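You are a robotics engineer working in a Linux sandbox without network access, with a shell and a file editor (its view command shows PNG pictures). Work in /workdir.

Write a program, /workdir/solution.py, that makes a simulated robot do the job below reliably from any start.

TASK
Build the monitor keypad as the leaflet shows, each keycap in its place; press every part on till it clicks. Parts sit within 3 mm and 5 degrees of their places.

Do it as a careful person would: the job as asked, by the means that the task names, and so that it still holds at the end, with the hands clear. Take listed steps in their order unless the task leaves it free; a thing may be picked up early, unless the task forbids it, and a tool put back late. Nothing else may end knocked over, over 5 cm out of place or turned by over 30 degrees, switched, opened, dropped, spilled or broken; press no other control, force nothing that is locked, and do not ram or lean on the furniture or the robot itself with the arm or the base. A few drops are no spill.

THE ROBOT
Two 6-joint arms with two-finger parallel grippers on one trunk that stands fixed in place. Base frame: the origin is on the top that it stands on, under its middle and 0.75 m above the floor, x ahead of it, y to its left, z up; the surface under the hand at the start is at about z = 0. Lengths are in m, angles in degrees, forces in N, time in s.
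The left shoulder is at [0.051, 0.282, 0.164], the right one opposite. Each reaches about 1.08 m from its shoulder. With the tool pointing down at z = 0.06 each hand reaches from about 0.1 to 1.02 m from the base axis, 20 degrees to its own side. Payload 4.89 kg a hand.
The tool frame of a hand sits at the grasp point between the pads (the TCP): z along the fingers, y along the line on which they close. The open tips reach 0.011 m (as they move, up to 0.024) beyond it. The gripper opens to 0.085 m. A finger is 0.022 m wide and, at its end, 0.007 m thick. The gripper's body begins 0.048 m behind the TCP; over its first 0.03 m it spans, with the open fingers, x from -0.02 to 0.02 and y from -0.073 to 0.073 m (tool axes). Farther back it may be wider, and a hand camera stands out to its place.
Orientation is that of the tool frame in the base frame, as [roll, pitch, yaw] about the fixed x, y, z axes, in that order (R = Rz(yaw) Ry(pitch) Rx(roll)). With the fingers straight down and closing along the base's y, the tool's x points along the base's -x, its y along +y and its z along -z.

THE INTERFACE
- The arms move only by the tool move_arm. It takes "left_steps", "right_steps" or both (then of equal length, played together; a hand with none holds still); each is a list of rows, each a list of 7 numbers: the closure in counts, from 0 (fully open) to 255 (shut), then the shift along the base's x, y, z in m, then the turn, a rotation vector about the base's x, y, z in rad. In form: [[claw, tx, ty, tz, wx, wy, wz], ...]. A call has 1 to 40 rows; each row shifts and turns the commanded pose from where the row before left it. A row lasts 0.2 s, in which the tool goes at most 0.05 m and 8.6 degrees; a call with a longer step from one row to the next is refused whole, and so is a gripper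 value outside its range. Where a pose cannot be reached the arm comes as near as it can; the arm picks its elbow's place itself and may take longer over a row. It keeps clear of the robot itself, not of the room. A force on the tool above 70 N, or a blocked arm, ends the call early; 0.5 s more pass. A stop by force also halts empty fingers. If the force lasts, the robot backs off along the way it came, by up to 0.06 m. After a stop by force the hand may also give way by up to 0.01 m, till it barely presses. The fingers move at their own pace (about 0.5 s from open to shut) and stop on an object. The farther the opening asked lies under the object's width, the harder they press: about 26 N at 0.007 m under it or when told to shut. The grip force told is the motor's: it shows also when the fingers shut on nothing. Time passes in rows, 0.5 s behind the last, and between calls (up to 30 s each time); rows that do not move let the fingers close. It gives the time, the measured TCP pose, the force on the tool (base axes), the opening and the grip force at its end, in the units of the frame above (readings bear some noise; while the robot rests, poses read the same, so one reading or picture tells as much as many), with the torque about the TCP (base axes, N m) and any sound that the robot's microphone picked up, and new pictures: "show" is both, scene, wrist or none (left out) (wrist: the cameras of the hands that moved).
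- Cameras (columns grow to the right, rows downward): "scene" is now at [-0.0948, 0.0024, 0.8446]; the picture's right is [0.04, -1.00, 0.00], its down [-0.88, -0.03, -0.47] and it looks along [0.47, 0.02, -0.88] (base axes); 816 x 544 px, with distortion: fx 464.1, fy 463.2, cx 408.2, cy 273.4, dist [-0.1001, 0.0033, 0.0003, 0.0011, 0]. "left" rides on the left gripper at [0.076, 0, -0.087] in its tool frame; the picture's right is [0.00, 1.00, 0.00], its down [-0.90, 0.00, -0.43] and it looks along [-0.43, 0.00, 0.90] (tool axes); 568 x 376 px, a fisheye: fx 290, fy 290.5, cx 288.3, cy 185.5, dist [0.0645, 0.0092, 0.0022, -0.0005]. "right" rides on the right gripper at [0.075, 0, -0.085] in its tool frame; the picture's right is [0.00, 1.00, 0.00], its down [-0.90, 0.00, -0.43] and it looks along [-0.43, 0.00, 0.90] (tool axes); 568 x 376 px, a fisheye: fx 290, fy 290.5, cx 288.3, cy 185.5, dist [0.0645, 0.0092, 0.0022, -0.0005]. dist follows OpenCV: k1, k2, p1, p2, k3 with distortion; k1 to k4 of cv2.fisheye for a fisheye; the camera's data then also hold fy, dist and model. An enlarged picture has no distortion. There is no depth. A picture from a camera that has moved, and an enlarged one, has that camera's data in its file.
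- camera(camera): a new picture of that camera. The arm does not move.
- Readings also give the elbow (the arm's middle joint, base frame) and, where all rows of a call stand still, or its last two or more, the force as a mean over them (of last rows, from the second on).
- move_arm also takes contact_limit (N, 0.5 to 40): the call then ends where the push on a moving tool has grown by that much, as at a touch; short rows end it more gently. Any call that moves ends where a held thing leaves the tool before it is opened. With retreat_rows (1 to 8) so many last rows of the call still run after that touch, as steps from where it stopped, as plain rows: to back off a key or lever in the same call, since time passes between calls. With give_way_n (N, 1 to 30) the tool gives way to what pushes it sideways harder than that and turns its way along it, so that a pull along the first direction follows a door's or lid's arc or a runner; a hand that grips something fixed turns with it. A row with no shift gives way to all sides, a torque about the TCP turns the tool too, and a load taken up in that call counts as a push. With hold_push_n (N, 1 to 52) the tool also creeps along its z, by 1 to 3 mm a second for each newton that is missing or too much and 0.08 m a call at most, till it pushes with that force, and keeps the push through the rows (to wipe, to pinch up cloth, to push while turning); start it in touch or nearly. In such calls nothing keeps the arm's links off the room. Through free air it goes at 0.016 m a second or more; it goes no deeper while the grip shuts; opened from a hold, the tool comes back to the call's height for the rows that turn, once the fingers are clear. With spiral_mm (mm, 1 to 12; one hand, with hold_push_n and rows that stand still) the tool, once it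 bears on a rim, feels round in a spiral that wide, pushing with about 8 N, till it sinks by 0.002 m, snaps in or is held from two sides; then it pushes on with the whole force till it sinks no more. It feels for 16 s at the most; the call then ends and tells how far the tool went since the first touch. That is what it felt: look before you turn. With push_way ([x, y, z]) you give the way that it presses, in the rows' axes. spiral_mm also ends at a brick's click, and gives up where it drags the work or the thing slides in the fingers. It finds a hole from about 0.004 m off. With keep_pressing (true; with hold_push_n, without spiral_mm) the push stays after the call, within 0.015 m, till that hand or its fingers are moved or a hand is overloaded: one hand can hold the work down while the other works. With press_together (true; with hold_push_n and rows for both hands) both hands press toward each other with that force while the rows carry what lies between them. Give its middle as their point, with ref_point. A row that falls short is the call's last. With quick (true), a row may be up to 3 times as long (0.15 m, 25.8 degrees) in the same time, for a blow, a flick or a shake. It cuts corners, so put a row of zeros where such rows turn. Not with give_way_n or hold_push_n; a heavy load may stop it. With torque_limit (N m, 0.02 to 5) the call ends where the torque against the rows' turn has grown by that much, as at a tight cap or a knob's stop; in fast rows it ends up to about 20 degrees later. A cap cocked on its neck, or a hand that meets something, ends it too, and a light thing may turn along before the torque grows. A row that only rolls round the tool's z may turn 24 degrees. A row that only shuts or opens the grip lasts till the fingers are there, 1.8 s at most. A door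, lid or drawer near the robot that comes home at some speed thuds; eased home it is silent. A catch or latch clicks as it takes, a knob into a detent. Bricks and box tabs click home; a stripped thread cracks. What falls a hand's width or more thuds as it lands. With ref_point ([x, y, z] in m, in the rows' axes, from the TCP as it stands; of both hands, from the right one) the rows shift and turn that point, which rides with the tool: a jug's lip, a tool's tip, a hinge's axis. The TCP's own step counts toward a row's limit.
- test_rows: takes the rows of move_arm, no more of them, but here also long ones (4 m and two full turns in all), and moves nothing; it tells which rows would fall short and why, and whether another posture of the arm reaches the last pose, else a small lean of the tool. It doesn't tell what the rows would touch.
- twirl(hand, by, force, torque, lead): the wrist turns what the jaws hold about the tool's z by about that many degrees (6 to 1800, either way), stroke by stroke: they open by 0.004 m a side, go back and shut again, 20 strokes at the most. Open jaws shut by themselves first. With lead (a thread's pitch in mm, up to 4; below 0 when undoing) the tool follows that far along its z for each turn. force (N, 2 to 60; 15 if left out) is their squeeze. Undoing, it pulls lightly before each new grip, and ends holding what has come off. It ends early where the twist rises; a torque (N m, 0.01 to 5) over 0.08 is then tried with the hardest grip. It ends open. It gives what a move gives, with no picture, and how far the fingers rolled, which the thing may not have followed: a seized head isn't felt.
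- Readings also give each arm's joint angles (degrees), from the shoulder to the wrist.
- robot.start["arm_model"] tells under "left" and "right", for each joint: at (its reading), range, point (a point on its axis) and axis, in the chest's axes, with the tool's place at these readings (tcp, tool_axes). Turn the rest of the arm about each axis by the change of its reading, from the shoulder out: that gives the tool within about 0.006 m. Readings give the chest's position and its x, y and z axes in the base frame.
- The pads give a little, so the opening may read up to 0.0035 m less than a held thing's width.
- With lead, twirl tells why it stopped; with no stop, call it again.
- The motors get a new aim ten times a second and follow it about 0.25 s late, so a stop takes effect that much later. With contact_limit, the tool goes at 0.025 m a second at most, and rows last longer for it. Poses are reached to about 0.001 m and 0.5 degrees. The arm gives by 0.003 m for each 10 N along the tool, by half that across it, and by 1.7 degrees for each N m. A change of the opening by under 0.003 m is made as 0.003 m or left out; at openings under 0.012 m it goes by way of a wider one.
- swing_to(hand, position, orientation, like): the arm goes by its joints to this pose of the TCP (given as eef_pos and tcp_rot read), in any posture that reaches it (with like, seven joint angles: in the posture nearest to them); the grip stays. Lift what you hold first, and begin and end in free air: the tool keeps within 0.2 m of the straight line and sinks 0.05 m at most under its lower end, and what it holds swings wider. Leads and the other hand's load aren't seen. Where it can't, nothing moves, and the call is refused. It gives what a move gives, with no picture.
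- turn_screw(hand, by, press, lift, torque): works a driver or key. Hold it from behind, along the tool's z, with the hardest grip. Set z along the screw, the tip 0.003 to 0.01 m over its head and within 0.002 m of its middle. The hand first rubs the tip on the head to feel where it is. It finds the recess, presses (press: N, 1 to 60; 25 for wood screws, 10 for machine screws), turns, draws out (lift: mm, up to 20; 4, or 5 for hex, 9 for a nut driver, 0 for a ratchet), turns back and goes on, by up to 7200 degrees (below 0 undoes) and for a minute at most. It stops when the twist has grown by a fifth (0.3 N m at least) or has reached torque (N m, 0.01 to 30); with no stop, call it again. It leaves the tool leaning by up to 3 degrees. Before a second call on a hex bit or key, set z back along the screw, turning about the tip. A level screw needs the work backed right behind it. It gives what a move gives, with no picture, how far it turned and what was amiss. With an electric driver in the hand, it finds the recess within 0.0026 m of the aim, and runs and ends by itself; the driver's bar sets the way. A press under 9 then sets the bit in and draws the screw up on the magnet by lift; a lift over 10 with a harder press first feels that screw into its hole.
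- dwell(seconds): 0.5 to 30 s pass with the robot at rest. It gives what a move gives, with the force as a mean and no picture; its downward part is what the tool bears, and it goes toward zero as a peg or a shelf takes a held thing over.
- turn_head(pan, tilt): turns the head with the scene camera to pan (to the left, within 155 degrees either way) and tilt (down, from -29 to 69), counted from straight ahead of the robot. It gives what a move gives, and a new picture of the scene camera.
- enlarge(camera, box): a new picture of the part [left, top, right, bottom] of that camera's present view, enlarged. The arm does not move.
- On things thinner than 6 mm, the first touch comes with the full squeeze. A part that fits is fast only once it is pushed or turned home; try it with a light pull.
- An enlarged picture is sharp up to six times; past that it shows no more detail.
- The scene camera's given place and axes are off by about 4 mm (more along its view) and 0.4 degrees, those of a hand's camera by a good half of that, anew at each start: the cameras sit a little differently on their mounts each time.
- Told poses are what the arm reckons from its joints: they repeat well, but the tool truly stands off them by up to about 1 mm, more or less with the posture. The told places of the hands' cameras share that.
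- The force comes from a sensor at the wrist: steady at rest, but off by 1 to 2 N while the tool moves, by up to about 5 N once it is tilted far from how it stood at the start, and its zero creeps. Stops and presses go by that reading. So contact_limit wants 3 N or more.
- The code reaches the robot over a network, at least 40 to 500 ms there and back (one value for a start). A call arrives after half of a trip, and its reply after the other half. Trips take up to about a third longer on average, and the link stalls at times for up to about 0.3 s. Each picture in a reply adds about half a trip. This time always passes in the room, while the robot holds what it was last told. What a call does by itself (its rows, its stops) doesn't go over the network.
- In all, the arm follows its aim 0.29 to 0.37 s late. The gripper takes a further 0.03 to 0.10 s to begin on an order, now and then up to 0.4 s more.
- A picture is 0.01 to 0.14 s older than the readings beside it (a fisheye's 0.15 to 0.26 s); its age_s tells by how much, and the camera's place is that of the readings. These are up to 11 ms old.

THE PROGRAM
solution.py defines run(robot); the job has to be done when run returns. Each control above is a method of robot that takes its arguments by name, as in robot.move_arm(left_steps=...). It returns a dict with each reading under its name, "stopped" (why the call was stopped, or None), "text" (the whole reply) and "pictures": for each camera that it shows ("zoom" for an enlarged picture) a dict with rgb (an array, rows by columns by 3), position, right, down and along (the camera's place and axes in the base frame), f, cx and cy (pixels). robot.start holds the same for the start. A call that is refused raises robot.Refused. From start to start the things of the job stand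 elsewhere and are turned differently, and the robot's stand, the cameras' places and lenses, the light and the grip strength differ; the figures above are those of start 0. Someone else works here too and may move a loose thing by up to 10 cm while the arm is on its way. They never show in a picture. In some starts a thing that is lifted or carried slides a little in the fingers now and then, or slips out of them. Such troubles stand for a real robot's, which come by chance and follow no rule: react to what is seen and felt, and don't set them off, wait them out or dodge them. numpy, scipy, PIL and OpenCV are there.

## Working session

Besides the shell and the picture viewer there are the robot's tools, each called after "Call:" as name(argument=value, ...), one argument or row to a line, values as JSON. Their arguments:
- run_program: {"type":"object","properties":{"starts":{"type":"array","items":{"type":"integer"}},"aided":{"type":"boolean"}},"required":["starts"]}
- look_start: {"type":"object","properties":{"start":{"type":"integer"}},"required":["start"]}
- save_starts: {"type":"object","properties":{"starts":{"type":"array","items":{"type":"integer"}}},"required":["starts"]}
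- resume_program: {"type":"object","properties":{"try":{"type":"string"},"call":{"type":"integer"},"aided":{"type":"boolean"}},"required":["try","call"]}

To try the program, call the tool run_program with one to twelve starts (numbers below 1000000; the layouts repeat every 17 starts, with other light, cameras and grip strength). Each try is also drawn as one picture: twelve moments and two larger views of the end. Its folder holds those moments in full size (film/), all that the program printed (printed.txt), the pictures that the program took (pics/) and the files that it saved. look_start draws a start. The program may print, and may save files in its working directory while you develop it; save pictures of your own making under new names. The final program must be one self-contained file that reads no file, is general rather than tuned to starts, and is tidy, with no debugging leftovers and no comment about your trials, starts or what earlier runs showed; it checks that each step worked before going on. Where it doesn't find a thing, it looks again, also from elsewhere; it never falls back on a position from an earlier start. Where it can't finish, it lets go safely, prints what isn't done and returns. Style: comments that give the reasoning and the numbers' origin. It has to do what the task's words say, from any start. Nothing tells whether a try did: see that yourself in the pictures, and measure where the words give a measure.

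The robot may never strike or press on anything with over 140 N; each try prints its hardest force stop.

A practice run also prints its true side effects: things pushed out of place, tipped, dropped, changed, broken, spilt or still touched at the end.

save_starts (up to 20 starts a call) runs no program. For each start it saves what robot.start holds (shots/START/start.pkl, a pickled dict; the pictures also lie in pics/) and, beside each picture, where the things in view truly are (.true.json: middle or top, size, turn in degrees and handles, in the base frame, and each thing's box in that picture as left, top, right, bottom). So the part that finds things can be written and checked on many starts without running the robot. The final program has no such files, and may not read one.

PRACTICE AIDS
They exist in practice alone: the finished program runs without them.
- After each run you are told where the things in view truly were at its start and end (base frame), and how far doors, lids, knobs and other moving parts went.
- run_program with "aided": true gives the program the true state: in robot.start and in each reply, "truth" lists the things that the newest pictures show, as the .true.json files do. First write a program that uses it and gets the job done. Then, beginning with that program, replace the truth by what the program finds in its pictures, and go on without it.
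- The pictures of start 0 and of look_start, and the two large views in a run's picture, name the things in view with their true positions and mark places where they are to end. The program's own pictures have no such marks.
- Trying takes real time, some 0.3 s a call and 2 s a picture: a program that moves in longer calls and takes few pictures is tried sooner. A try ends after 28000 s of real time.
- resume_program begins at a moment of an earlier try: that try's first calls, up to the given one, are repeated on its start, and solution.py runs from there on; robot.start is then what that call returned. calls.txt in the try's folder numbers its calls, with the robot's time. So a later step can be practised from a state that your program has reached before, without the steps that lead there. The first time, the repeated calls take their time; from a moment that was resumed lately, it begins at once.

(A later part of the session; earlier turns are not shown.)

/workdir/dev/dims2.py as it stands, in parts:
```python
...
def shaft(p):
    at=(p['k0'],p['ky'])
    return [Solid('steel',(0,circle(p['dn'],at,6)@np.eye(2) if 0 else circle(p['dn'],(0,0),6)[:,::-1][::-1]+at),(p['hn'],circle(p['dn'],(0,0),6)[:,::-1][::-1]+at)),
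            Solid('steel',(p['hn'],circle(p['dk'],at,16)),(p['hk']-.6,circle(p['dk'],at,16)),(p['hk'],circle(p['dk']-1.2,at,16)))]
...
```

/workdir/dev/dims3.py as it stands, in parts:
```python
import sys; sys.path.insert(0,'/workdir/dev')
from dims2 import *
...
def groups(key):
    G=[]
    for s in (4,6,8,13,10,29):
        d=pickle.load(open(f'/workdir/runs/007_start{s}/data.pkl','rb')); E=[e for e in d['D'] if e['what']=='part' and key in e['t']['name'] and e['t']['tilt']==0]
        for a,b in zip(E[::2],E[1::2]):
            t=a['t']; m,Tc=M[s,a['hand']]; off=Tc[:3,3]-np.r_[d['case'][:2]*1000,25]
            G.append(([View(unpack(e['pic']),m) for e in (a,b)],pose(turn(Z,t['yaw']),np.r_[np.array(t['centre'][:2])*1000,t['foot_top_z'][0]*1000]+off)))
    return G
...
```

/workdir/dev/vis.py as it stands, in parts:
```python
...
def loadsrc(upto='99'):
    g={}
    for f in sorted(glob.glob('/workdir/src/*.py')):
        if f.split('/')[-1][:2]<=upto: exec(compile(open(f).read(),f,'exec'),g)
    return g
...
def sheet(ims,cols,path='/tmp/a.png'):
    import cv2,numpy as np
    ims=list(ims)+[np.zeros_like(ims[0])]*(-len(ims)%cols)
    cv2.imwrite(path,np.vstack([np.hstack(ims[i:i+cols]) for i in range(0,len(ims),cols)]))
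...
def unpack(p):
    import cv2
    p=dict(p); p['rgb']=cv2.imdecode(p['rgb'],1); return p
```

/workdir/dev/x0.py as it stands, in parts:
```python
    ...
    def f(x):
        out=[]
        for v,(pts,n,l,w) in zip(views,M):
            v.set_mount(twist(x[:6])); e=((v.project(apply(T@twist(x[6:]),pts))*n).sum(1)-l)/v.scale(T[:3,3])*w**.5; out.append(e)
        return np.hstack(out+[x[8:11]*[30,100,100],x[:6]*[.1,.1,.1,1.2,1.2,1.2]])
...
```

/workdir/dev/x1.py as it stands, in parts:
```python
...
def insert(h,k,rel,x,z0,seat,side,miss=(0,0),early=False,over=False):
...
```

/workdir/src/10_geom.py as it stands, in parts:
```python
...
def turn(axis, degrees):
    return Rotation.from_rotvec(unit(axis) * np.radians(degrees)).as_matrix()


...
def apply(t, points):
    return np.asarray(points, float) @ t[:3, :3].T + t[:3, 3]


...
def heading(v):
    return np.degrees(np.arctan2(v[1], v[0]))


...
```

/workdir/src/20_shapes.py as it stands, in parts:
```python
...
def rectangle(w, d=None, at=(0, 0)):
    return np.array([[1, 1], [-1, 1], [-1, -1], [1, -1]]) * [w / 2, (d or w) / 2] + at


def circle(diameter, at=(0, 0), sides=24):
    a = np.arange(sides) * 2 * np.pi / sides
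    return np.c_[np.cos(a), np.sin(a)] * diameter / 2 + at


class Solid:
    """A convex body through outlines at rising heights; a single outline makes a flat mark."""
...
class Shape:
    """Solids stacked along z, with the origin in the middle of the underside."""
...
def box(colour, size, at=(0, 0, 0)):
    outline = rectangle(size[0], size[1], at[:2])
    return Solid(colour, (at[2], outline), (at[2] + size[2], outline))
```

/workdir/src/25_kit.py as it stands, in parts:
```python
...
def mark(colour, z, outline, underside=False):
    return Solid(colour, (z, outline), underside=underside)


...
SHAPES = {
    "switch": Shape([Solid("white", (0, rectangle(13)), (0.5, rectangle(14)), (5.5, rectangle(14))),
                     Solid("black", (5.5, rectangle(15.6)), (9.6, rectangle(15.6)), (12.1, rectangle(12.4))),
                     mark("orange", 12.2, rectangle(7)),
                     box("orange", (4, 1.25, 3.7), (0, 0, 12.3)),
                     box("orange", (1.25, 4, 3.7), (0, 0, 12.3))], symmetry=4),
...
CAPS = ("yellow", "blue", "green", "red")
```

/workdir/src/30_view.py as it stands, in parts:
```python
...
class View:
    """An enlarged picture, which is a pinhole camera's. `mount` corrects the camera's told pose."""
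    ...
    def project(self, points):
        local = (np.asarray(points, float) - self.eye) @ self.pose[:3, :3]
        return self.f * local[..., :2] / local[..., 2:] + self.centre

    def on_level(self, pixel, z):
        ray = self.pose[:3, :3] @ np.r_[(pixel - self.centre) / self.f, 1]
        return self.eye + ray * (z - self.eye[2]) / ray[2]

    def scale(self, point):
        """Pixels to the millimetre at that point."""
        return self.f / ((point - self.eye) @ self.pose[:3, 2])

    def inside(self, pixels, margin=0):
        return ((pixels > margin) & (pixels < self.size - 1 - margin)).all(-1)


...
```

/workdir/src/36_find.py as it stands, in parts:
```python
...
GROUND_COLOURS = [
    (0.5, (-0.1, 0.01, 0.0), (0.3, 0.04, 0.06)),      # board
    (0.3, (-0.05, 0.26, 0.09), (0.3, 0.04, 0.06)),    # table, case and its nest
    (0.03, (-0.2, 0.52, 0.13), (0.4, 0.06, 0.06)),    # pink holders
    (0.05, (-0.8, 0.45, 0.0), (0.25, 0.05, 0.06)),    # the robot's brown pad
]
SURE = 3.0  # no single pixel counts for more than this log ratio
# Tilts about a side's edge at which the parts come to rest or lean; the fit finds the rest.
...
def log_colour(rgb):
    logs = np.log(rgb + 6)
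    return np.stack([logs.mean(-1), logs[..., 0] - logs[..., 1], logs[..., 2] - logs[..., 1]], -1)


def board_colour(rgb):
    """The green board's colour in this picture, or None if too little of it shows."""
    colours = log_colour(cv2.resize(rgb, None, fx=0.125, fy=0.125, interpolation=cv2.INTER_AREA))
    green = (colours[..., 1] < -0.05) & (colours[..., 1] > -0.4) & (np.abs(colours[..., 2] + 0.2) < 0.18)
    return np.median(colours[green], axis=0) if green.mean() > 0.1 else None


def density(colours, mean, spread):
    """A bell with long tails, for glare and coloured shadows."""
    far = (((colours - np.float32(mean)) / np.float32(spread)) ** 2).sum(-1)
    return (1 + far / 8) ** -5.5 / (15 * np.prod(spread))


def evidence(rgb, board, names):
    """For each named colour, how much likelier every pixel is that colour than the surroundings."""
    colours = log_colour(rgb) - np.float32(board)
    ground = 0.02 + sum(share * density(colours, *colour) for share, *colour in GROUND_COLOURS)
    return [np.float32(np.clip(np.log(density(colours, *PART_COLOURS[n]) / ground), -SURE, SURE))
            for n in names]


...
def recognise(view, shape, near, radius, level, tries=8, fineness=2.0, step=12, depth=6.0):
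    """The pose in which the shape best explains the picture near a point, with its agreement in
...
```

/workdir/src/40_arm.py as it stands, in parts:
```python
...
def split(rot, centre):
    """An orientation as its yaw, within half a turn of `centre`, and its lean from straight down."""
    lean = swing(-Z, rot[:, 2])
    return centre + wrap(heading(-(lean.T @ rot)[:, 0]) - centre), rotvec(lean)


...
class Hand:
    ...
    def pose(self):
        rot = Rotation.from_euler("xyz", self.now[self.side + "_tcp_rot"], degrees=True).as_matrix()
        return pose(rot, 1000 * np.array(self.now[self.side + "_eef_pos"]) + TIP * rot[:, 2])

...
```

```bash
cd /workdir && cat >> src/25_kit.py <<'E'

# The case's frame lies in the middle of its top plate, with x toward the knob's shaft.
PLATE = 25.0                # the plate's height over the table
BOARD_TOP = -18.0
WELLS = [-22 + 19.1 * k for k in range(4)]
SLOT, SHAFT = -56.0, 63.0
SCREWS = Shape([mark("dark", 0.1, circle(4, (x, y), 16)) for x in (-75, 75) for y in (-17, 17)])
HOLES = [rectangle(16.1, at=(x, 0)) for x in WELLS] + [rectangle(12, 4.4, (SLOT, 0))]
BOARD = box("board", (640, 320, 7), (0, 0, -PLATE))
CASE = box("grey", (160, 44, 18), (0, 0, BOARD_TOP))
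NEST = [box("grey", (128, 69.5, 12.5), (0, 0, BOARD_TOP)), box("grey", (185.5, 31, 12.5), (0, 0, BOARD_TOP))]
HOLDERS = [box("pink", (28, 28, 8), (x, y, BOARD_TOP)) for x in (-175, -235) for y in (0, 60)]
HOLDERS.append(box("pink", (24, 16, 8), (-205, -80, BOARD_TOP)))
# The leaflet stands just behind the board and leans back.
LEAFLET = Solid("paper", (-PLATE, rectangle(430, 150, (0, 245))), (245, rectangle(430, 15, (0, 312))))
E
cat > src/37_survey.py <<'E'


def overhead(views, place, half, fineness):
    """The plane z = 0 of a pose as seen from straight above, pieced together from the views."""
    axes = [np.arange(-h, h, 1 / fineness) for h in half]
    points = apply(place, np.stack(np.meshgrid(*axes, [0.0]), -1)[:, :, 0])
    picture = np.zeros(points.shape, np.float32)
    for view in views:
        pixels = np.float32(view.project(points))
        soft = cv2.GaussianBlur(view.rgb, (0, 0), 0.4 * view.scale(place[:3, 3]) / fineness)
        shown = view.inside(pixels)
        picture[shown] = cv2.remap(soft, pixels, None, cv2.INTER_LINEAR)[shown]
    return picture


def stencil(outlines, corner, size, fineness):
    """Draws (value, outline) pairs, one over the other."""
    picture = np.zeros(np.int32(np.multiply(size[::-1], fineness)), np.float32)
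    for value, outline in outlines:
        cv2.fillConvexPoly(picture, np.int32((outline[:, :2] - corner) * fineness * 16), value, shift=4)
    return picture


def find_case(views):
    """The case's pose, and how well it fits, from the pattern that the case, its nest and the part
    holders make on the green board."""
    fineness, half, corner = 0.5, 500, np.array([-260, -100])
    area = pose(at=(330, 0, PLATE - 5))
    redness = log_colour(overhead(views, area, (half, half), fineness))[..., 1] - views[0].board[1]
    pattern = stencil([(0.26, s.corners[:4]) for s in NEST + [CASE]] + [(0, hole) for hole in HOLES]
                      + [(0.45, s.corners[:4]) for s in HOLDERS], corner, (380, 190), fineness)
    found = []
    for yaw in range(-180, 180, 2):
        spin = cv2.getRotationMatrix2D((half * fineness,) * 2, yaw, 1)
        turned = cv2.warpAffine(np.clip(redness, 0, 0.5), spin, redness.shape, borderValue=0.26)
        _, score, _, at = cv2.minMaxLoc(cv2.matchTemplate(turned, pattern, cv2.TM_CCOEFF_NORMED))
        middle = np.array(at) / fineness - corner - half
        found.append((score, area @ pose(turn(Z, yaw)) @ pose(at=(*middle, 5))))
    return max(found, key=lambda f: f[0])


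def colour_spots(view, shape, level):
    """Points on that level where a patch of the shape's colours, about its size, stands alone."""
    zoom = 0.7 / view.scale(view.on_level(view.size / 2, level))
    small = cv2.resize(view.rgb, None, fx=zoom, fy=zoom, interpolation=cv2.INTER_AREA)
    telling = [c for c in shape.colours if c not in ("white", "silver") and not c.startswith("dim")]
    if shape.solids[0].colour in CAPS:
        telling = [shape.solids[0].colour]
    likely = np.clip(np.max(evidence(small, view.board, telling), axis=0) / SURE, 0, 1)
    score = cv2.blur(likely, (11, 11)) - cv2.blur(likely, (35, 35))
    rows, columns = np.nonzero((score > 0.17) & (score == ndimage.maximum_filter(score, 17)))
    return [view.on_level((np.array(p) + 0.5) / zoom, level) for p in zip(columns, rows)]
E
cat > dev/tsurvey.py <<'E'
import sys,time; sys.path.insert(0,'/workdir/dev')
from vis import *
g=loadsrc('39'); globals().update(g)
np.set_printoptions(precision=1, suppress=True, linewidth=200)
def kind(n): return 'switch' if 'switch' in n else 'display' if 'display' in n else 'knob' if 'knob' in n else n.split()[0]
ims=[]
for s in (4,6,8,13,10,29):
    d=pickle.load(open(f'/workdir/runs/007_start{s}/data.pkl','rb'))
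    V=[View(unpack(e['pic'])) for e in d['D'] if e['what']=='tile']
    b=board_colour(np.vstack([v.rgb for v in V]))
    for v in V: v.board=b
    t0=time.time(); sc,T=find_case(V); print(s,'%.2f'%sc,T[:3,3]-d['case']*1000,heading(T[:3,0]),'%.1fs'%(time.time()-t0))
    im=overhead(V,pose(turn(Z,-90),(350,0,12)),(520,300),0.75); im=np.clip(im*1.5,0,255).astype(np.uint8)[::-1,:,::-1].copy()
    n=0
    for v in V:
        for k,sh in SHAPES.items():
            for p in colour_spots(v,sh,14):
                if p[0]>T[0,3]+170: continue
                n+=1; cv2.putText(im,k[0],(int((520-p[1])*.75)+6+5*list(SHAPES).index(k),int((650-p[0])*.75)),0,.4,(0,255,255),1)
    print(n); ims.append(im)
sheet(ims,2)
E
python3 dev/tsurvey.py
```

```text
4 0.84 [-16.   1.   3.] -89.99999999990999 0.7s
113
6 0.89 [-6. -3.  3.] -89.99999999990999 0.7s
132
8 0.89 [0. 3. 3.] -89.99999999990999 0.6s
141
13 0.85 [-4. -7.  3.] -89.99999999990999 0.6s
127
10 0.88 [ 4. -1.  3.] -89.99999999990999 0.6s
161
29 0.87 [-4. -1.  3.] -89.99999999990999 0.6s
136
```

View /tmp/a.png

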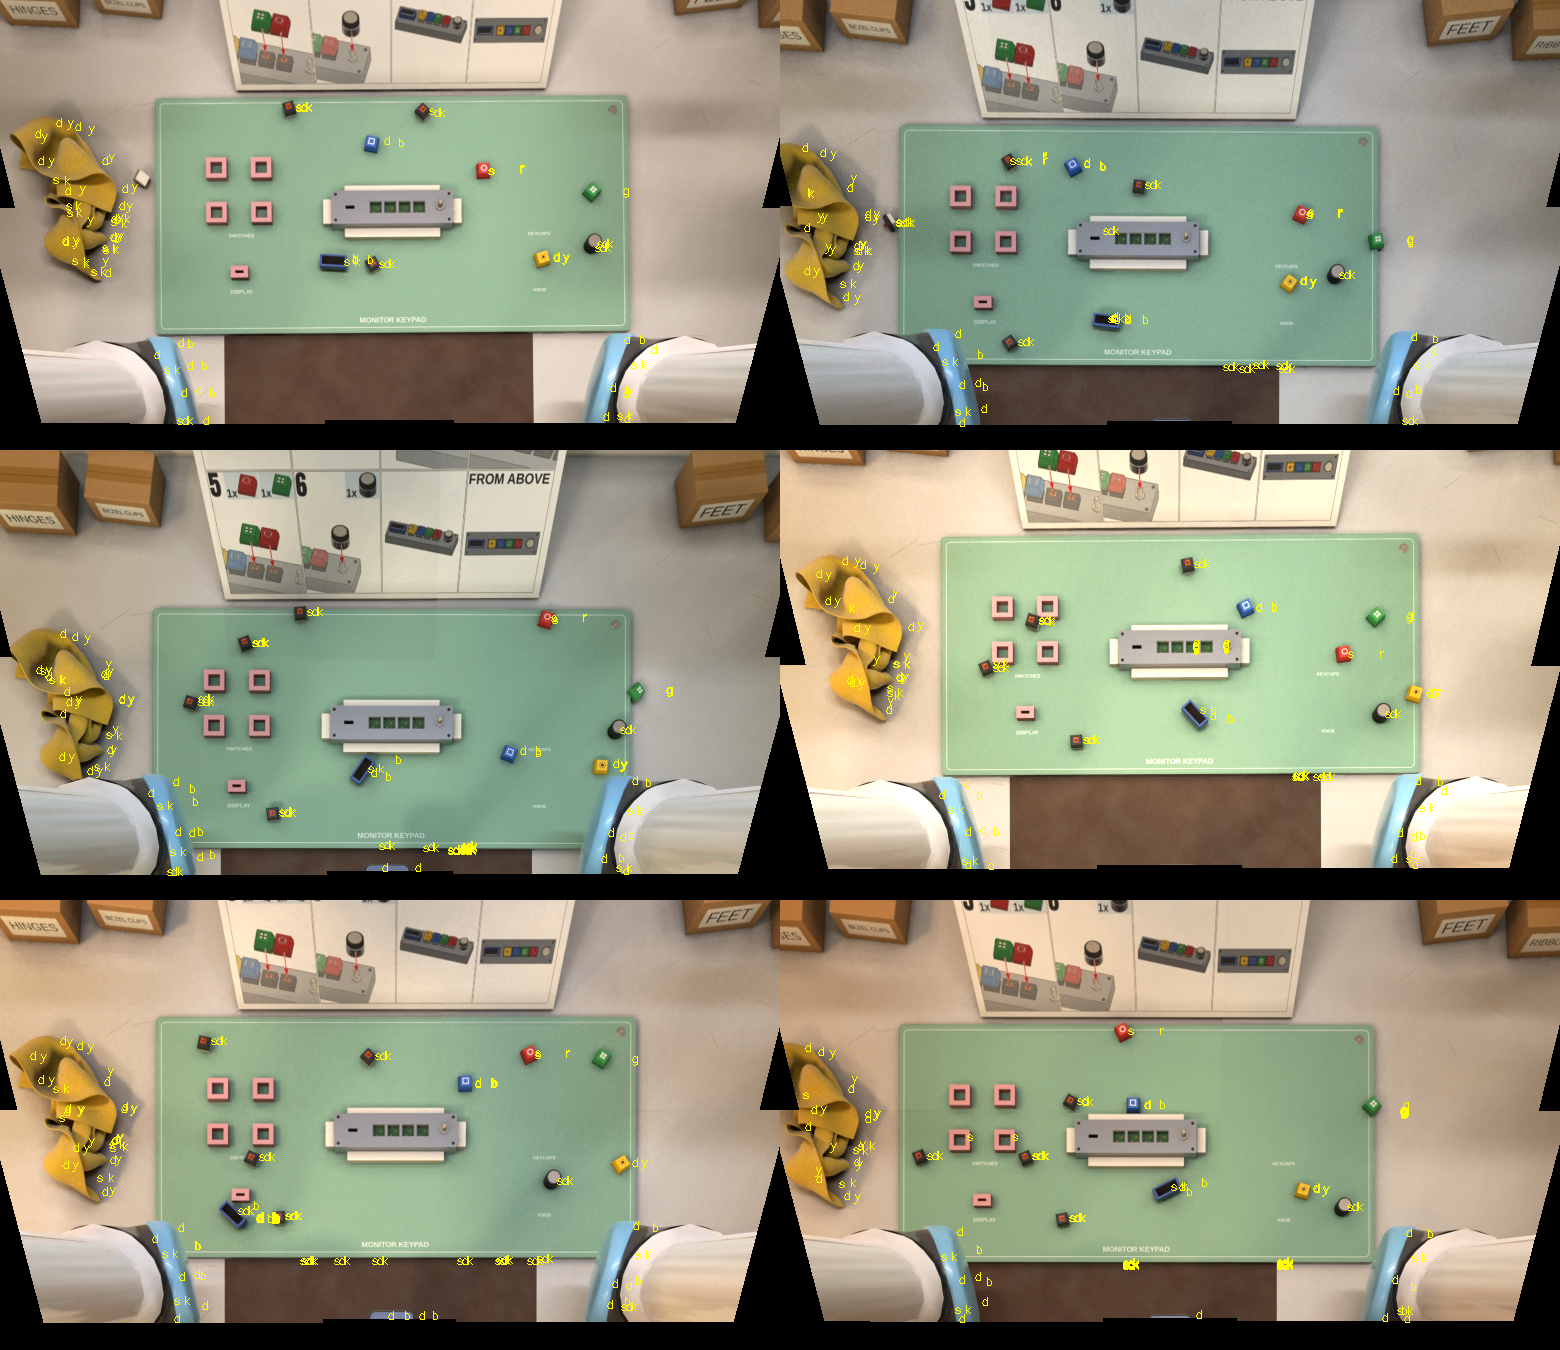

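```bash
cd /workdir && python3 - <<'E'
s=open('src/37_survey.py').read()
s=s[:s.index('def colour_spots')]+'''def colour_spots(view, level):
    """Pairs of a kind of part and a point on that level, where a small patch of its colours lies
    on open ground."""
    zoom = 0.7 / view.scale(view.on_level(view.size / 2, level))
    small = cv2.resize(view.rgb, None, fx=zoom, fy=zoom, interpolation=cv2.INTER_AREA)
    ground = np.float32(ground_density(log_colour(small) - np.float32(view.board)) > 0.25)
    in_the_open = cv2.blur(ground, (45, 45)) > 0.55
    for kind, colours in TELLING_COLOURS.items():
        likely = np.clip(np.max(evidence(small, view.board, colours), axis=0) / SURE, 0, 1)
        score = cv2.blur(likely, (11, 11)) - cv2.blur(likely, (35, 35))
        peaks = in_the_open & (score > 0.08) & (score == ndimage.maximum_filter(score, 17))
        for row, column in zip(*np.nonzero(peaks)):
            yield kind, view.on_level((np.array([column, row]) + 0.5) / zoom, level)
'''
open('src/37_survey.py','w').write(s)
s=open('src/36_find.py').read()
s=s.replace('''def evidence(rgb''','''def ground_density(colours):
    return 0.02 + sum(share * density(colours, *colour) for share, *colour in GROUND_COLOURS)


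def evidence(rgb''').replace("    ground = 0.02 + sum(share * density(colours, *colour) for share, *colour in GROUND_COLOURS)\n    return [","    ground = ground_density(colours)\n    return [")
s=s.replace('SURE = 3.0','TELLING_COLOURS = {"switch": ("black", "orange"), "display": ("navy",), "knob": ("black",),\n                   **{c: (c,) for c in CAPS}}\nSURE = 3.0')
open('src/36_find.py','w').write(s)
E
cat > dev/tsurvey.py <<'E'
import sys,time; sys.path.insert(0,'/workdir/dev')
from vis import *
g=loadsrc('39'); globals().update(g)
np.set_printoptions(precision=1, suppress=True, linewidth=200)
def kind(n): return 'switch' if 'switch' in n else 'display' if 'display' in n else 'knob' if 'knob' in n else n.split()[0]
for s in (4,6,8,13,10,29):
    d=pickle.load(open(f'/workdir/runs/007_start{s}/data.pkl','rb'))
    V=[View(unpack(e['pic'])) for e in d['D'] if e['what']=='tile']
    b=board_colour(np.vstack([v.rgb for v in V]))
    for v in V: v.board=b
    sc,T=find_case(V); off=T[:3,3]-d['case']*1000; off[2]=0
    tr=[(kind(t['name']),1000*np.array(t['centre'])+off) for t in d['truth'] if any(k in t['name'] for k in('switch','keycap','display','knob'))]
    t0=time.time(); F=[]; n=0
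    for v in V:
        for k,p in colour_spots(v,14):
            if p[0]>T[0,3]+170 or p[0]<90: continue
            n+=1; a,e,P=recognise(v,SHAPES[k],p,8,7,tries=2,fineness=1.2,step=20); F.append((a+e,a,e,k,apply(P,SHAPES[k].middle)))
    print(s,n,'%.1fs'%(time.time()-t0)); K=[]
    for f in sorted(F,key=lambda f:-f[0]):
        near=[q for q in K if np.hypot(*(f[4]-q[4])[:2])<14]
        if near:
            if f[3]!=near[0][3] and f[1]>0.1: print('      alt',near[0][3],f[3],'%.2f %.2f'%f[1:3])
            continue
        K.append(f); t=min(tr,key=lambda t:np.hypot(*(t[1]-f[4])[:2])); e=np.hypot(*(t[1]-f[4])[:2])
        if f[1]>0 or e<12: print('   %s %.2f %.2f'%(f[3],f[1],f[2]),('ok %.0f'%e if t[0]==f[3] else 'WRONG '+t[0]) if e<12 else 'FALSE %s'%f[4])
E
python3 dev/tsurvey.py | awk '{printf "%s%s",$0,(/^[0-9]/?"\n":" |")} END{print ""}' | sed 's/  */ /g'
```

```text
4 588 67.1s
 display 0.89 0.67 ok 4 | green 0.75 0.78 ok 7 | yellow 0.90 0.62 ok 6 | blue 0.77 0.72 ok 4 | red 0.61 0.66 ok 6 | switch 0.69 0.58 ok 3 | knob 0.43 0.81 ok 8 | switch 0.69 0.53 ok 4 | display 0.96 0.23 FALSE [180.3 295.2 18. ] | switch 0.49 0.58 ok 5 | display 0.90 0.15 FALSE [ 184. -299.3 14.3] | alt display blue 0.84 0.12 | alt display blue 0.74 0.13 | alt display blue 0.28 0.56 | alt blue display 0.31 0.46 | switch 0.14 0.54 ok 5 | alt display blue 0.25 0.41 | switch 0.41 0.18 FALSE [283.9 413.5 15.1] | switch 0.32 0.28 WRONG knob | alt display switch 0.11 0.39 | alt display knob 0.26 0.24 | alt knob switch 0.23 0.23 | alt switch knob 0.15 0.24 | alt switch knob 0.14 0.24 | alt switch knob 0.10 0.26 | switch 0.02 0.29 FALSE [355. 81.3 15. ] | switch 0.00 0.30 FALSE [356.3 -86.3 15.2] | switch 0.00 0.29 FALSE [528.9 62.3 15.1] | switch 0.01 0.26 FALSE [533.9 25.1 15.4] | alt switch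 knob 0.13 0.12 | alt switch knob 0.14 0.10 | switch 0.05 0.00 FALSE [376.3 170.9 17. ] | switch 0.00 0.00 FALSE [280.9 210.2 15. ] |6 369 42.1s
 blue 0.87 0.78 ok 4 | yellow 0.95 0.64 ok 1 | green 0.76 0.77 ok 1 | display 0.84 0.58 ok 2 | switch 0.68 0.71 ok 1 | red 0.65 0.74 ok 1 | switch 0.73 0.61 ok 3 | switch 0.74 0.56 ok 4 | switch 0.55 0.70 ok 4 | display 0.99 0.25 FALSE [191.3 302.2 17.8] | yellow 0.94 0.24 FALSE [255.3 457.5 15.4] | display 0.92 0.23 FALSE [ 187.9 -306.5 17.9] | knob 0.34 0.73 ok 1 | alt display blue 0.84 0.18 | alt switch knob 0.12 0.74 | alt blue display 0.25 0.45 | alt blue display 0.24 0.43 | alt display blue 0.16 0.48 | alt display knob 0.25 0.35 | alt display blue 0.17 0.41 | alt display switch 0.19 0.37 | alt display blue 0.11 0.35 | knob 0.07 0.39 FALSE [152. -56.3 18.7] | alt switch knob 0.25 0.20 | alt knob switch 0.21 0.22 | alt switch knob 0.23 0.20 | knob 0.05 0.37 FALSE [151.9 -90.9 18.8] | knob 0.03 0.37 FALSE [ 149.7 -123.8 17.5] | alt display switch 0.17 0.20 | alt display knob 0.11 0.24 | switch 0.14 0.21 FALSE [337.6 97.1 14. ] | switch 0.06 0.24 FALSE [323.8 101.6 15.3] | switch 0.05 0.19 FALSE [191.6 359.8 13.9] | switch 0.01 0.18 FALSE [ 190.4 -371.9 14.6] |8 574 69.8s
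 blue 0.89 0.88 ok 2 | yellow 0.96 0.78 ok 2 | yellow 1.32 0.19 FALSE [233. 448.4 15.3] | switch 0.87 0.62 ok 3 | switch 0.78 0.62 ok 3 | red 0.72 0.68 ok 1 | switch 0.88 0.48 ok 3 | green 0.70 0.55 ok 3 | knob 0.52 0.72 ok 1 | display 0.67 0.56 ok 5 | blue 1.06 0.12 FALSE [184.9 304.8 14.9] | alt blue display 1.06 0.11 | display 0.94 0.23 FALSE [ 195.4 -298.4 17.8] | switch 0.38 0.66 ok 3 | alt blue display 0.35 0.65 | alt display blue 0.88 0.09 | alt blue display 0.35 0.56 | alt switch knob 0.11 0.73 | alt switch knob 0.11 0.69 | alt switch knob 0.17 0.60 | alt switch knob 0.12 0.63 | switch 0.39 0.20 FALSE [210.8 439.4 14.2] | knob 0.28 0.30 FALSE [107.5 -71.1 18.7] | alt knob switch 0.30 0.25 | alt switch knob 0.17 0.31 | alt display knob 0.28 0.12 | alt display switch 0.15 0.23 | knob 0.13 0.22 FALSE [107.6 -39. 18.8] | switch 0.07 0.12 FALSE [292.3 56.1 14.8] | switch 0.03 0.16 FALSE [ 197.6 -362.3 14.2] | switch 0.05 0.00 FALSE [ 110.5 -192. 17. ] |13 464 56.7s
 display 0.99 0.79 ok 6 | blue 0.89 0.84 ok 6 | green 0.85 0.82 ok 7 | yellow 1.01 0.56 ok 6 | red 0.72 0.83 ok 7 | switch 0.92 0.59 ok 5 | switch 0.82 0.67 ok 4 | switch 0.72 0.58 ok 6 | switch 0.55 0.68 ok 4 | knob 0.51 0.70 ok 7 | display 1.02 0.15 FALSE [191.2 291.6 14. ] | display 0.91 0.21 FALSE [ 195.1 -312.4 17.5] | alt switch knob 0.23 0.86 | alt display blue 0.73 0.15 | alt switch knob 0.15 0.64 | alt switch knob 0.20 0.55 | alt switch knob 0.20 0.48 | alt blue display 0.31 0.35 | alt blue display 0.30 0.33 | alt display knob 0.31 0.32 | knob 0.23 0.39 FALSE [ 207.5 -181.8 18.7] | alt switch knob 0.11 0.51 | alt knob switch 0.26 0.31 | alt display switch 0.23 0.33 | knob 0.14 0.38 FALSE [ 207.4 -161.3 18.7] | alt display blue 0.19 0.25 | switch 0.01 0.32 FALSE [368.8 -96.7 14.9] | knob 0.06 0.20 FALSE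 [284.3 398.3 18.1] | switch 0.05 0.17 FALSE [ 200.1 -376.9 14.4] | switch 0.04 0.18 FALSE [368. 72. 15.2] | switch 0.02 0.17 FALSE [195.8 358. 14.3] |10 468 56.2s
 blue 0.87 0.74 ok 4 | green 0.85 0.72 ok 5 | red 0.73 0.71 ok 5 | switch 0.88 0.52 ok 5 | yellow 1.02 0.36 ok 2 | switch 0.85 0.48 ok 3 | yellow 1.03 0.27 FALSE [267. 410.1 15.7] | switch 0.77 0.49 ok 5 | display 1.06 0.16 FALSE [198.9 300.2 14.4] | switch 0.61 0.59 ok 3 | display 0.67 0.53 ok 3 | display 0.97 0.20 FALSE [ 200.7 -309.9 14. ] | alt display blue 0.89 0.15 | knob 0.26 0.74 ok 3 | display 0.44 0.35 FALSE [ 88.2 -12.5 16.8] | display 0.44 0.30 FALSE [88.4 9.1 16.9] | alt display blue 0.17 0.51 | alt blue display 0.38 0.28 | alt blue display 0.39 0.27 | alt switch knob 0.13 0.48 | alt display blue 0.16 0.44 | alt switch knob 0.12 0.47 | alt display blue 0.23 0.25 | knob 0.22 0.26 FALSE [ 161.7 -179.4 18.6] | knob 0.04 0.41 FALSE [162.5 78.8 18.8] | knob 0.11 0.34 FALSE [ 162.5 -138.9 18.8] | knob 0.23 0.22 FALSE [121.2 -83.8 19.3] | knob 0.10 0.34 FALSE [162.5 30.3 18.8] | alt knob switch 0.20 0.23 | switch 0.13 0.30 FALSE [ 90. -27.9 14.9] | knob 0.25 0.16 FALSE [112.2 -64.9 19.2] | alt display switch 0.22 0.19 | alt display knob 0.28 0.11 | knob 0.08 0.30 FALSE [162.6 128.4 18.9] | switch 0.12 0.26 FALSE [324.7 -82.6 15.2] | knob 0.11 0.26 FALSE [159.8 -86.7 19.3] | switch 0.12 0.24 FALSE [334.8 48. 15.1] | knob 0.15 0.20 FALSE [ 97.2 -40.9 19.2] | switch 0.11 0.23 FALSE [88. 23.4 14.1] | knob 0.02 0.32 FALSE [162.4 -37.7 18.8] | switch 0.04 0.28 FALSE [348.4 -42.9 14.2] | switch 0.04 0.27 FALSE [348.7 -4.1 13.9] | switch 0.01 0.25 FALSE [348.4 -23.7 13.9] | switch 0.02 0.24 FALSE [348.8 15.9 14. ] | switch 0.03 0.19 FALSE [329.9 -23.4 14.6] | switch 0.06 0.14 FALSE [349.2 51.1 15.2] | switch 0.02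 0.16 FALSE [330.5 -41.9 15.1] | display 0.05 0.00 FALSE [211. 198.8 22.4] | switch -0.74 0.19 WRONG red |29 598 68.8s
 display 0.83 0.68 ok 5 | yellow 0.87 0.60 ok 4 | red 0.66 0.76 ok 4 | blue 0.75 0.67 ok 4 | switch 0.84 0.58 ok 4 | green 0.67 0.73 ok 4 | switch 0.64 0.66 ok 4 | switch 0.77 0.50 ok 4 | switch 0.49 0.67 ok 5 | yellow 0.95 0.21 FALSE [257.5 456.8 15.6] | display 0.93 0.22 FALSE [ 194.7 -300.7 17.8] | display 0.98 0.16 FALSE [195.4 299.5 18.1] | switch 0.11 0.97 FALSE [84.9 19.7 13.9] | display 0.06 1.00 FALSE [83.9 -6.7 24.2] | knob 0.30 0.76 ok 4 | alt display blue 0.88 0.14 | alt blue display 0.39 0.55 | alt blue display 0.37 0.55 | alt display switch 0.12 0.70 | alt switch knob 0.17 0.53 | alt display knob 0.25 0.32 | alt display switch 0.18 0.34 | alt display blue 0.15 0.37 | alt display blue 0.15 0.32 | alt knob switch 0.20 0.22 | knob 0.02 0.40 FALSE [156.3 183.9 19.1] | switch 0.02 0.38 FALSE [161.6 -85.4 15.2] | switch 0.06 0.26 FALSE [316.4 129.7 15. ] | knob 0.03 0.29 FALSE [ 155.4 -129.7 18.6] | switch 0.02 0.25 FALSE [320.1 102.7 15. ] | knob 0.06 0.21 FALSE [155.5 71.7 18.6] | switch 0.03 0.20 FALSE [161.5 88.1 15. ] |
```

```bash
cd /workdir && python3 - <<'E'
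s=open('src/37_survey.py').read()
s=s[:s.index('def colour_spots')]+'''def colour_spots(view, level):
    """Pairs of a kind of part and a point on that level, where a small patch of its colours stands
    alone. Colour that goes on to two opposite sides belongs to an edge or to something large."""
    zoom = 0.7 / view.scale(view.on_level(view.size / 2, level))
    small = cv2.resize(view.rgb, None, fx=zoom, fy=zoom, interpolation=cv2.INTER_AREA)
    ground = np.float32(ground_density(log_colour(small) - np.float32(view.board)) > 0.25)
    in_the_open = cv2.blur(ground, (45, 45)) > 0.55
    in_the_open &= view.inside(np.indices(ground.shape)[::-1].transpose(1, 2, 0) / zoom, 8 / zoom)
    sides = np.int32(np.round(circle(34, sides=16)))[:8]
    for kind, colours in TELLING_COLOURS.items():
        likely = np.clip(np.max(evidence(small, view.board, colours), axis=0) / SURE, 0, 1)
        share = cv2.blur(likely, (11, 11))
        beside = [np.minimum(*(ndimage.shift(share, s, order=0, mode="nearest") for s in (side, -side)))
                  for side in sides]
        alone = in_the_open & (share - 2 * np.max(beside, axis=0) > 0.07)
        smooth = cv2.GaussianBlur(share, (0, 0), 2)
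        for row, column in zip(*np.nonzero(alone & (smooth == ndimage.maximum_filter(smooth, 17)))):
            yield kind, view.on_level((np.array([column, row]) + 0.5) / zoom, level)
'''
open('src/37_survey.py','w').write(s)
E
sed -i 's/if f\[3\]!=near\[0\]\[3\] and f\[1\]>0.1:/if f[3]!=near[0][3] and f[0]>near[0][0]-0.3:/; s/if f\[1\]>0 or e<12:/if f[0]>0.4 or e<12:/' dev/tsurvey.py
python3 dev/tsurvey.py | awk '{printf "%s%s%s",(/^[0-9]/?"\n":""),$0," |"} END{print ""}' | sed 's/  */ /g'
```

```text
4 76 9.4s | display 0.89 0.67 ok 4 | green 0.76 0.79 ok 7 | yellow 0.90 0.62 ok 6 | blue 0.77 0.72 ok 4 | switch 0.69 0.58 ok 3 | red 0.59 0.67 ok 6 | display 1.03 0.21 FALSE [172.2 293.7 24. ] | knob 0.42 0.81 ok 8 | switch 0.66 0.53 ok 4 | display 0.91 0.20 FALSE [ 177.1 -294.6 24. ] | switch 0.51 0.58 ok 5 | alt display blue 0.73 0.25 | display 0.15 0.59 FALSE [442.2 25.7 22.3] | switch 0.12 0.55 ok 5 | switch 0.41 0.18 FALSE [283.9 413.5 15.1] | alt switch knob -0.05 0.28 | alt switch knob -0.05 0.25 | alt switch knob -0.08 0.26 | alt switch knob -0.06 0.21 | alt switch knob -0.09 0.23 | alt switch knob -0.10 0.20 | alt switch knob -0.11 0.20 | alt switch knob -0.16 0.16 | alt switch knob -0.20 0.17 | alt switch knob -0.19 0.14 | alt switch knob -0.57 0.33 | alt switch knob -0.55 0.29 | alt switch knob -0.63 0.36 | alt switch knob -0.62 0.34 | alt switch knob -0.52 0.14 | alt switch knob -0.50 0.12 | alt knob switch -0.69 0.17 |
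6 71 9.5s | blue 0.87 0.78 ok 3 | yellow 0.95 0.63 ok 1 | green 0.77 0.77 ok 1 | switch 0.68 0.71 ok 1 | display 0.82 0.57 ok 2 | red 0.66 0.71 ok 2 | switch 0.74 0.60 ok 3 | switch 0.74 0.56 ok 4 | switch 0.57 0.71 ok 4 | display 0.96 0.22 FALSE [ 185.1 -305.7 17.8] | knob 0.33 0.73 ok 1 | alt display blue 0.82 0.19 | knob 0.13 0.42 FALSE [ 151.6 -127.5 18.8] | switch 0.18 0.24 FALSE [ 494.5 -146.1 14.8] | alt switch green -0.24 0.42 | alt switch knob -0.14 0.21 | alt switch knob -0.17 0.19 | alt switch knob -0.19 0.20 | alt switch knob -0.19 0.19 | alt knob switch -0.41 0.24 | alt knob switch -0.49 0.19 | alt knob switch -0.48 0.18 | alt switch knob -0.62 0.28 | alt knob switch -0.56 0.22 | alt switch knob -0.67 0.24 |
8 61 8.0s | blue 0.88 0.88 ok 2 | yellow 0.97 0.76 ok 2 | switch 0.87 0.62 ok 3 | red 0.74 0.67 ok 1 | display 0.82 0.57 ok 5 | switch 0.77 0.63 ok 3 | switch 0.88 0.48 ok 3 | display 1.12 0.13 FALSE [185.4 304.1 24.5] | knob 0.53 0.70 ok 1 | green 0.69 0.50 ok 3 | display 1.02 0.16 FALSE [ 188.1 -296.1 24.3] | switch 0.38 0.66 ok 3 | alt display blue 0.88 0.13 | alt knob switch -0.17 0.24 | alt switch knob -0.22 0.13 | alt knob switch -0.54 0.26 | alt knob switch -0.49 0.19 | alt switch knob -0.54 0.24 | alt knob switch -0.65 0.26 |
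13 60 7.1s | blue 0.91 0.84 ok 6 | display 0.92 0.79 ok 6 | green 0.85 0.82 ok 7 | red 0.76 0.82 ok 7 | yellow 1.01 0.56 ok 6 | switch 0.92 0.59 ok 5 | switch 0.84 0.67 ok 4 | switch 0.71 0.58 ok 6 | switch 0.58 0.67 ok 4 | knob 0.52 0.70 ok 7 | display 0.92 0.26 FALSE [ 192.5 -311.4 17.5] | knob 0.25 0.40 FALSE [ 207.5 -181.8 18.6] | green -0.05 0.50 FALSE [382.5 4.6 15.7] | alt switch knob -0.08 0.21 | alt switch knob -0.15 0.21 | alt switch knob -0.16 0.21 | alt switch knob -0.15 0.20 | alt switch knob -0.20 0.16 | alt knob switch -0.47 0.18 | alt switch knob -0.56 0.26 | alt knob switch -0.70 0.32 | alt knob switch -0.50 0.09 |
10 70 9.2s | blue 0.90 0.74 ok 4 | green 0.84 0.72 ok 5 | red 0.72 0.72 ok 5 | yellow 1.01 0.40 ok 2 | switch 0.88 0.52 ok 5 | switch 0.85 0.48 ok 3 | display 1.09 0.19 FALSE [188.9 298.2 17.7] | switch 0.77 0.49 ok 5 | display 0.67 0.53 ok 3 | display 1.00 0.20 FALSE [ 194.9 -304.5 24.4] | switch 0.58 0.59 ok 3 | knob 0.29 0.76 ok 3 | alt display blue 0.88 0.16 | knob 0.18 0.28 FALSE [ 161.4 -182.3 18.6] | knob 0.23 0.18 FALSE [121.4 -84.5 18.7] | alt switch knob 0.01 0.19 | alt knob switch -0.06 0.18 | alt switch knob -0.29 0.21 | alt switch knob -0.53 0.28 | alt switch knob -0.61 0.26 | alt switch knob -0.59 0.20 | switch -0.75 0.20 WRONG red |
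29 69 8.9s | display 0.88 0.84 ok 5 | blue 0.80 0.67 ok 4 | yellow 0.87 0.60 ok 4 | switch 0.84 0.58 ok 4 | red 0.64 0.77 ok 4 | green 0.66 0.73 ok 4 | switch 0.62 0.66 ok 4 | switch 0.75 0.50 ok 4 | display 1.02 0.15 FALSE [ 187.3 -298.1 24.7] | switch 0.47 0.68 ok 5 | knob 0.31 0.77 ok 4 | alt display blue 0.87 0.11 | green -0.24 0.67 FALSE [330.3 69.2 14.8] | alt knob switch -0.14 0.36 | alt knob switch -0.15 0.33 | alt switch knob -0.08 0.19 | alt switch knob -0.12 0.20 | alt switch knob -0.21 0.13 | alt switch red -0.46 0.16 | alt switch knob -0.58 0.26 | alt switch knob -0.63 0.19 | alt knob switch -0.75 0.16 |
```

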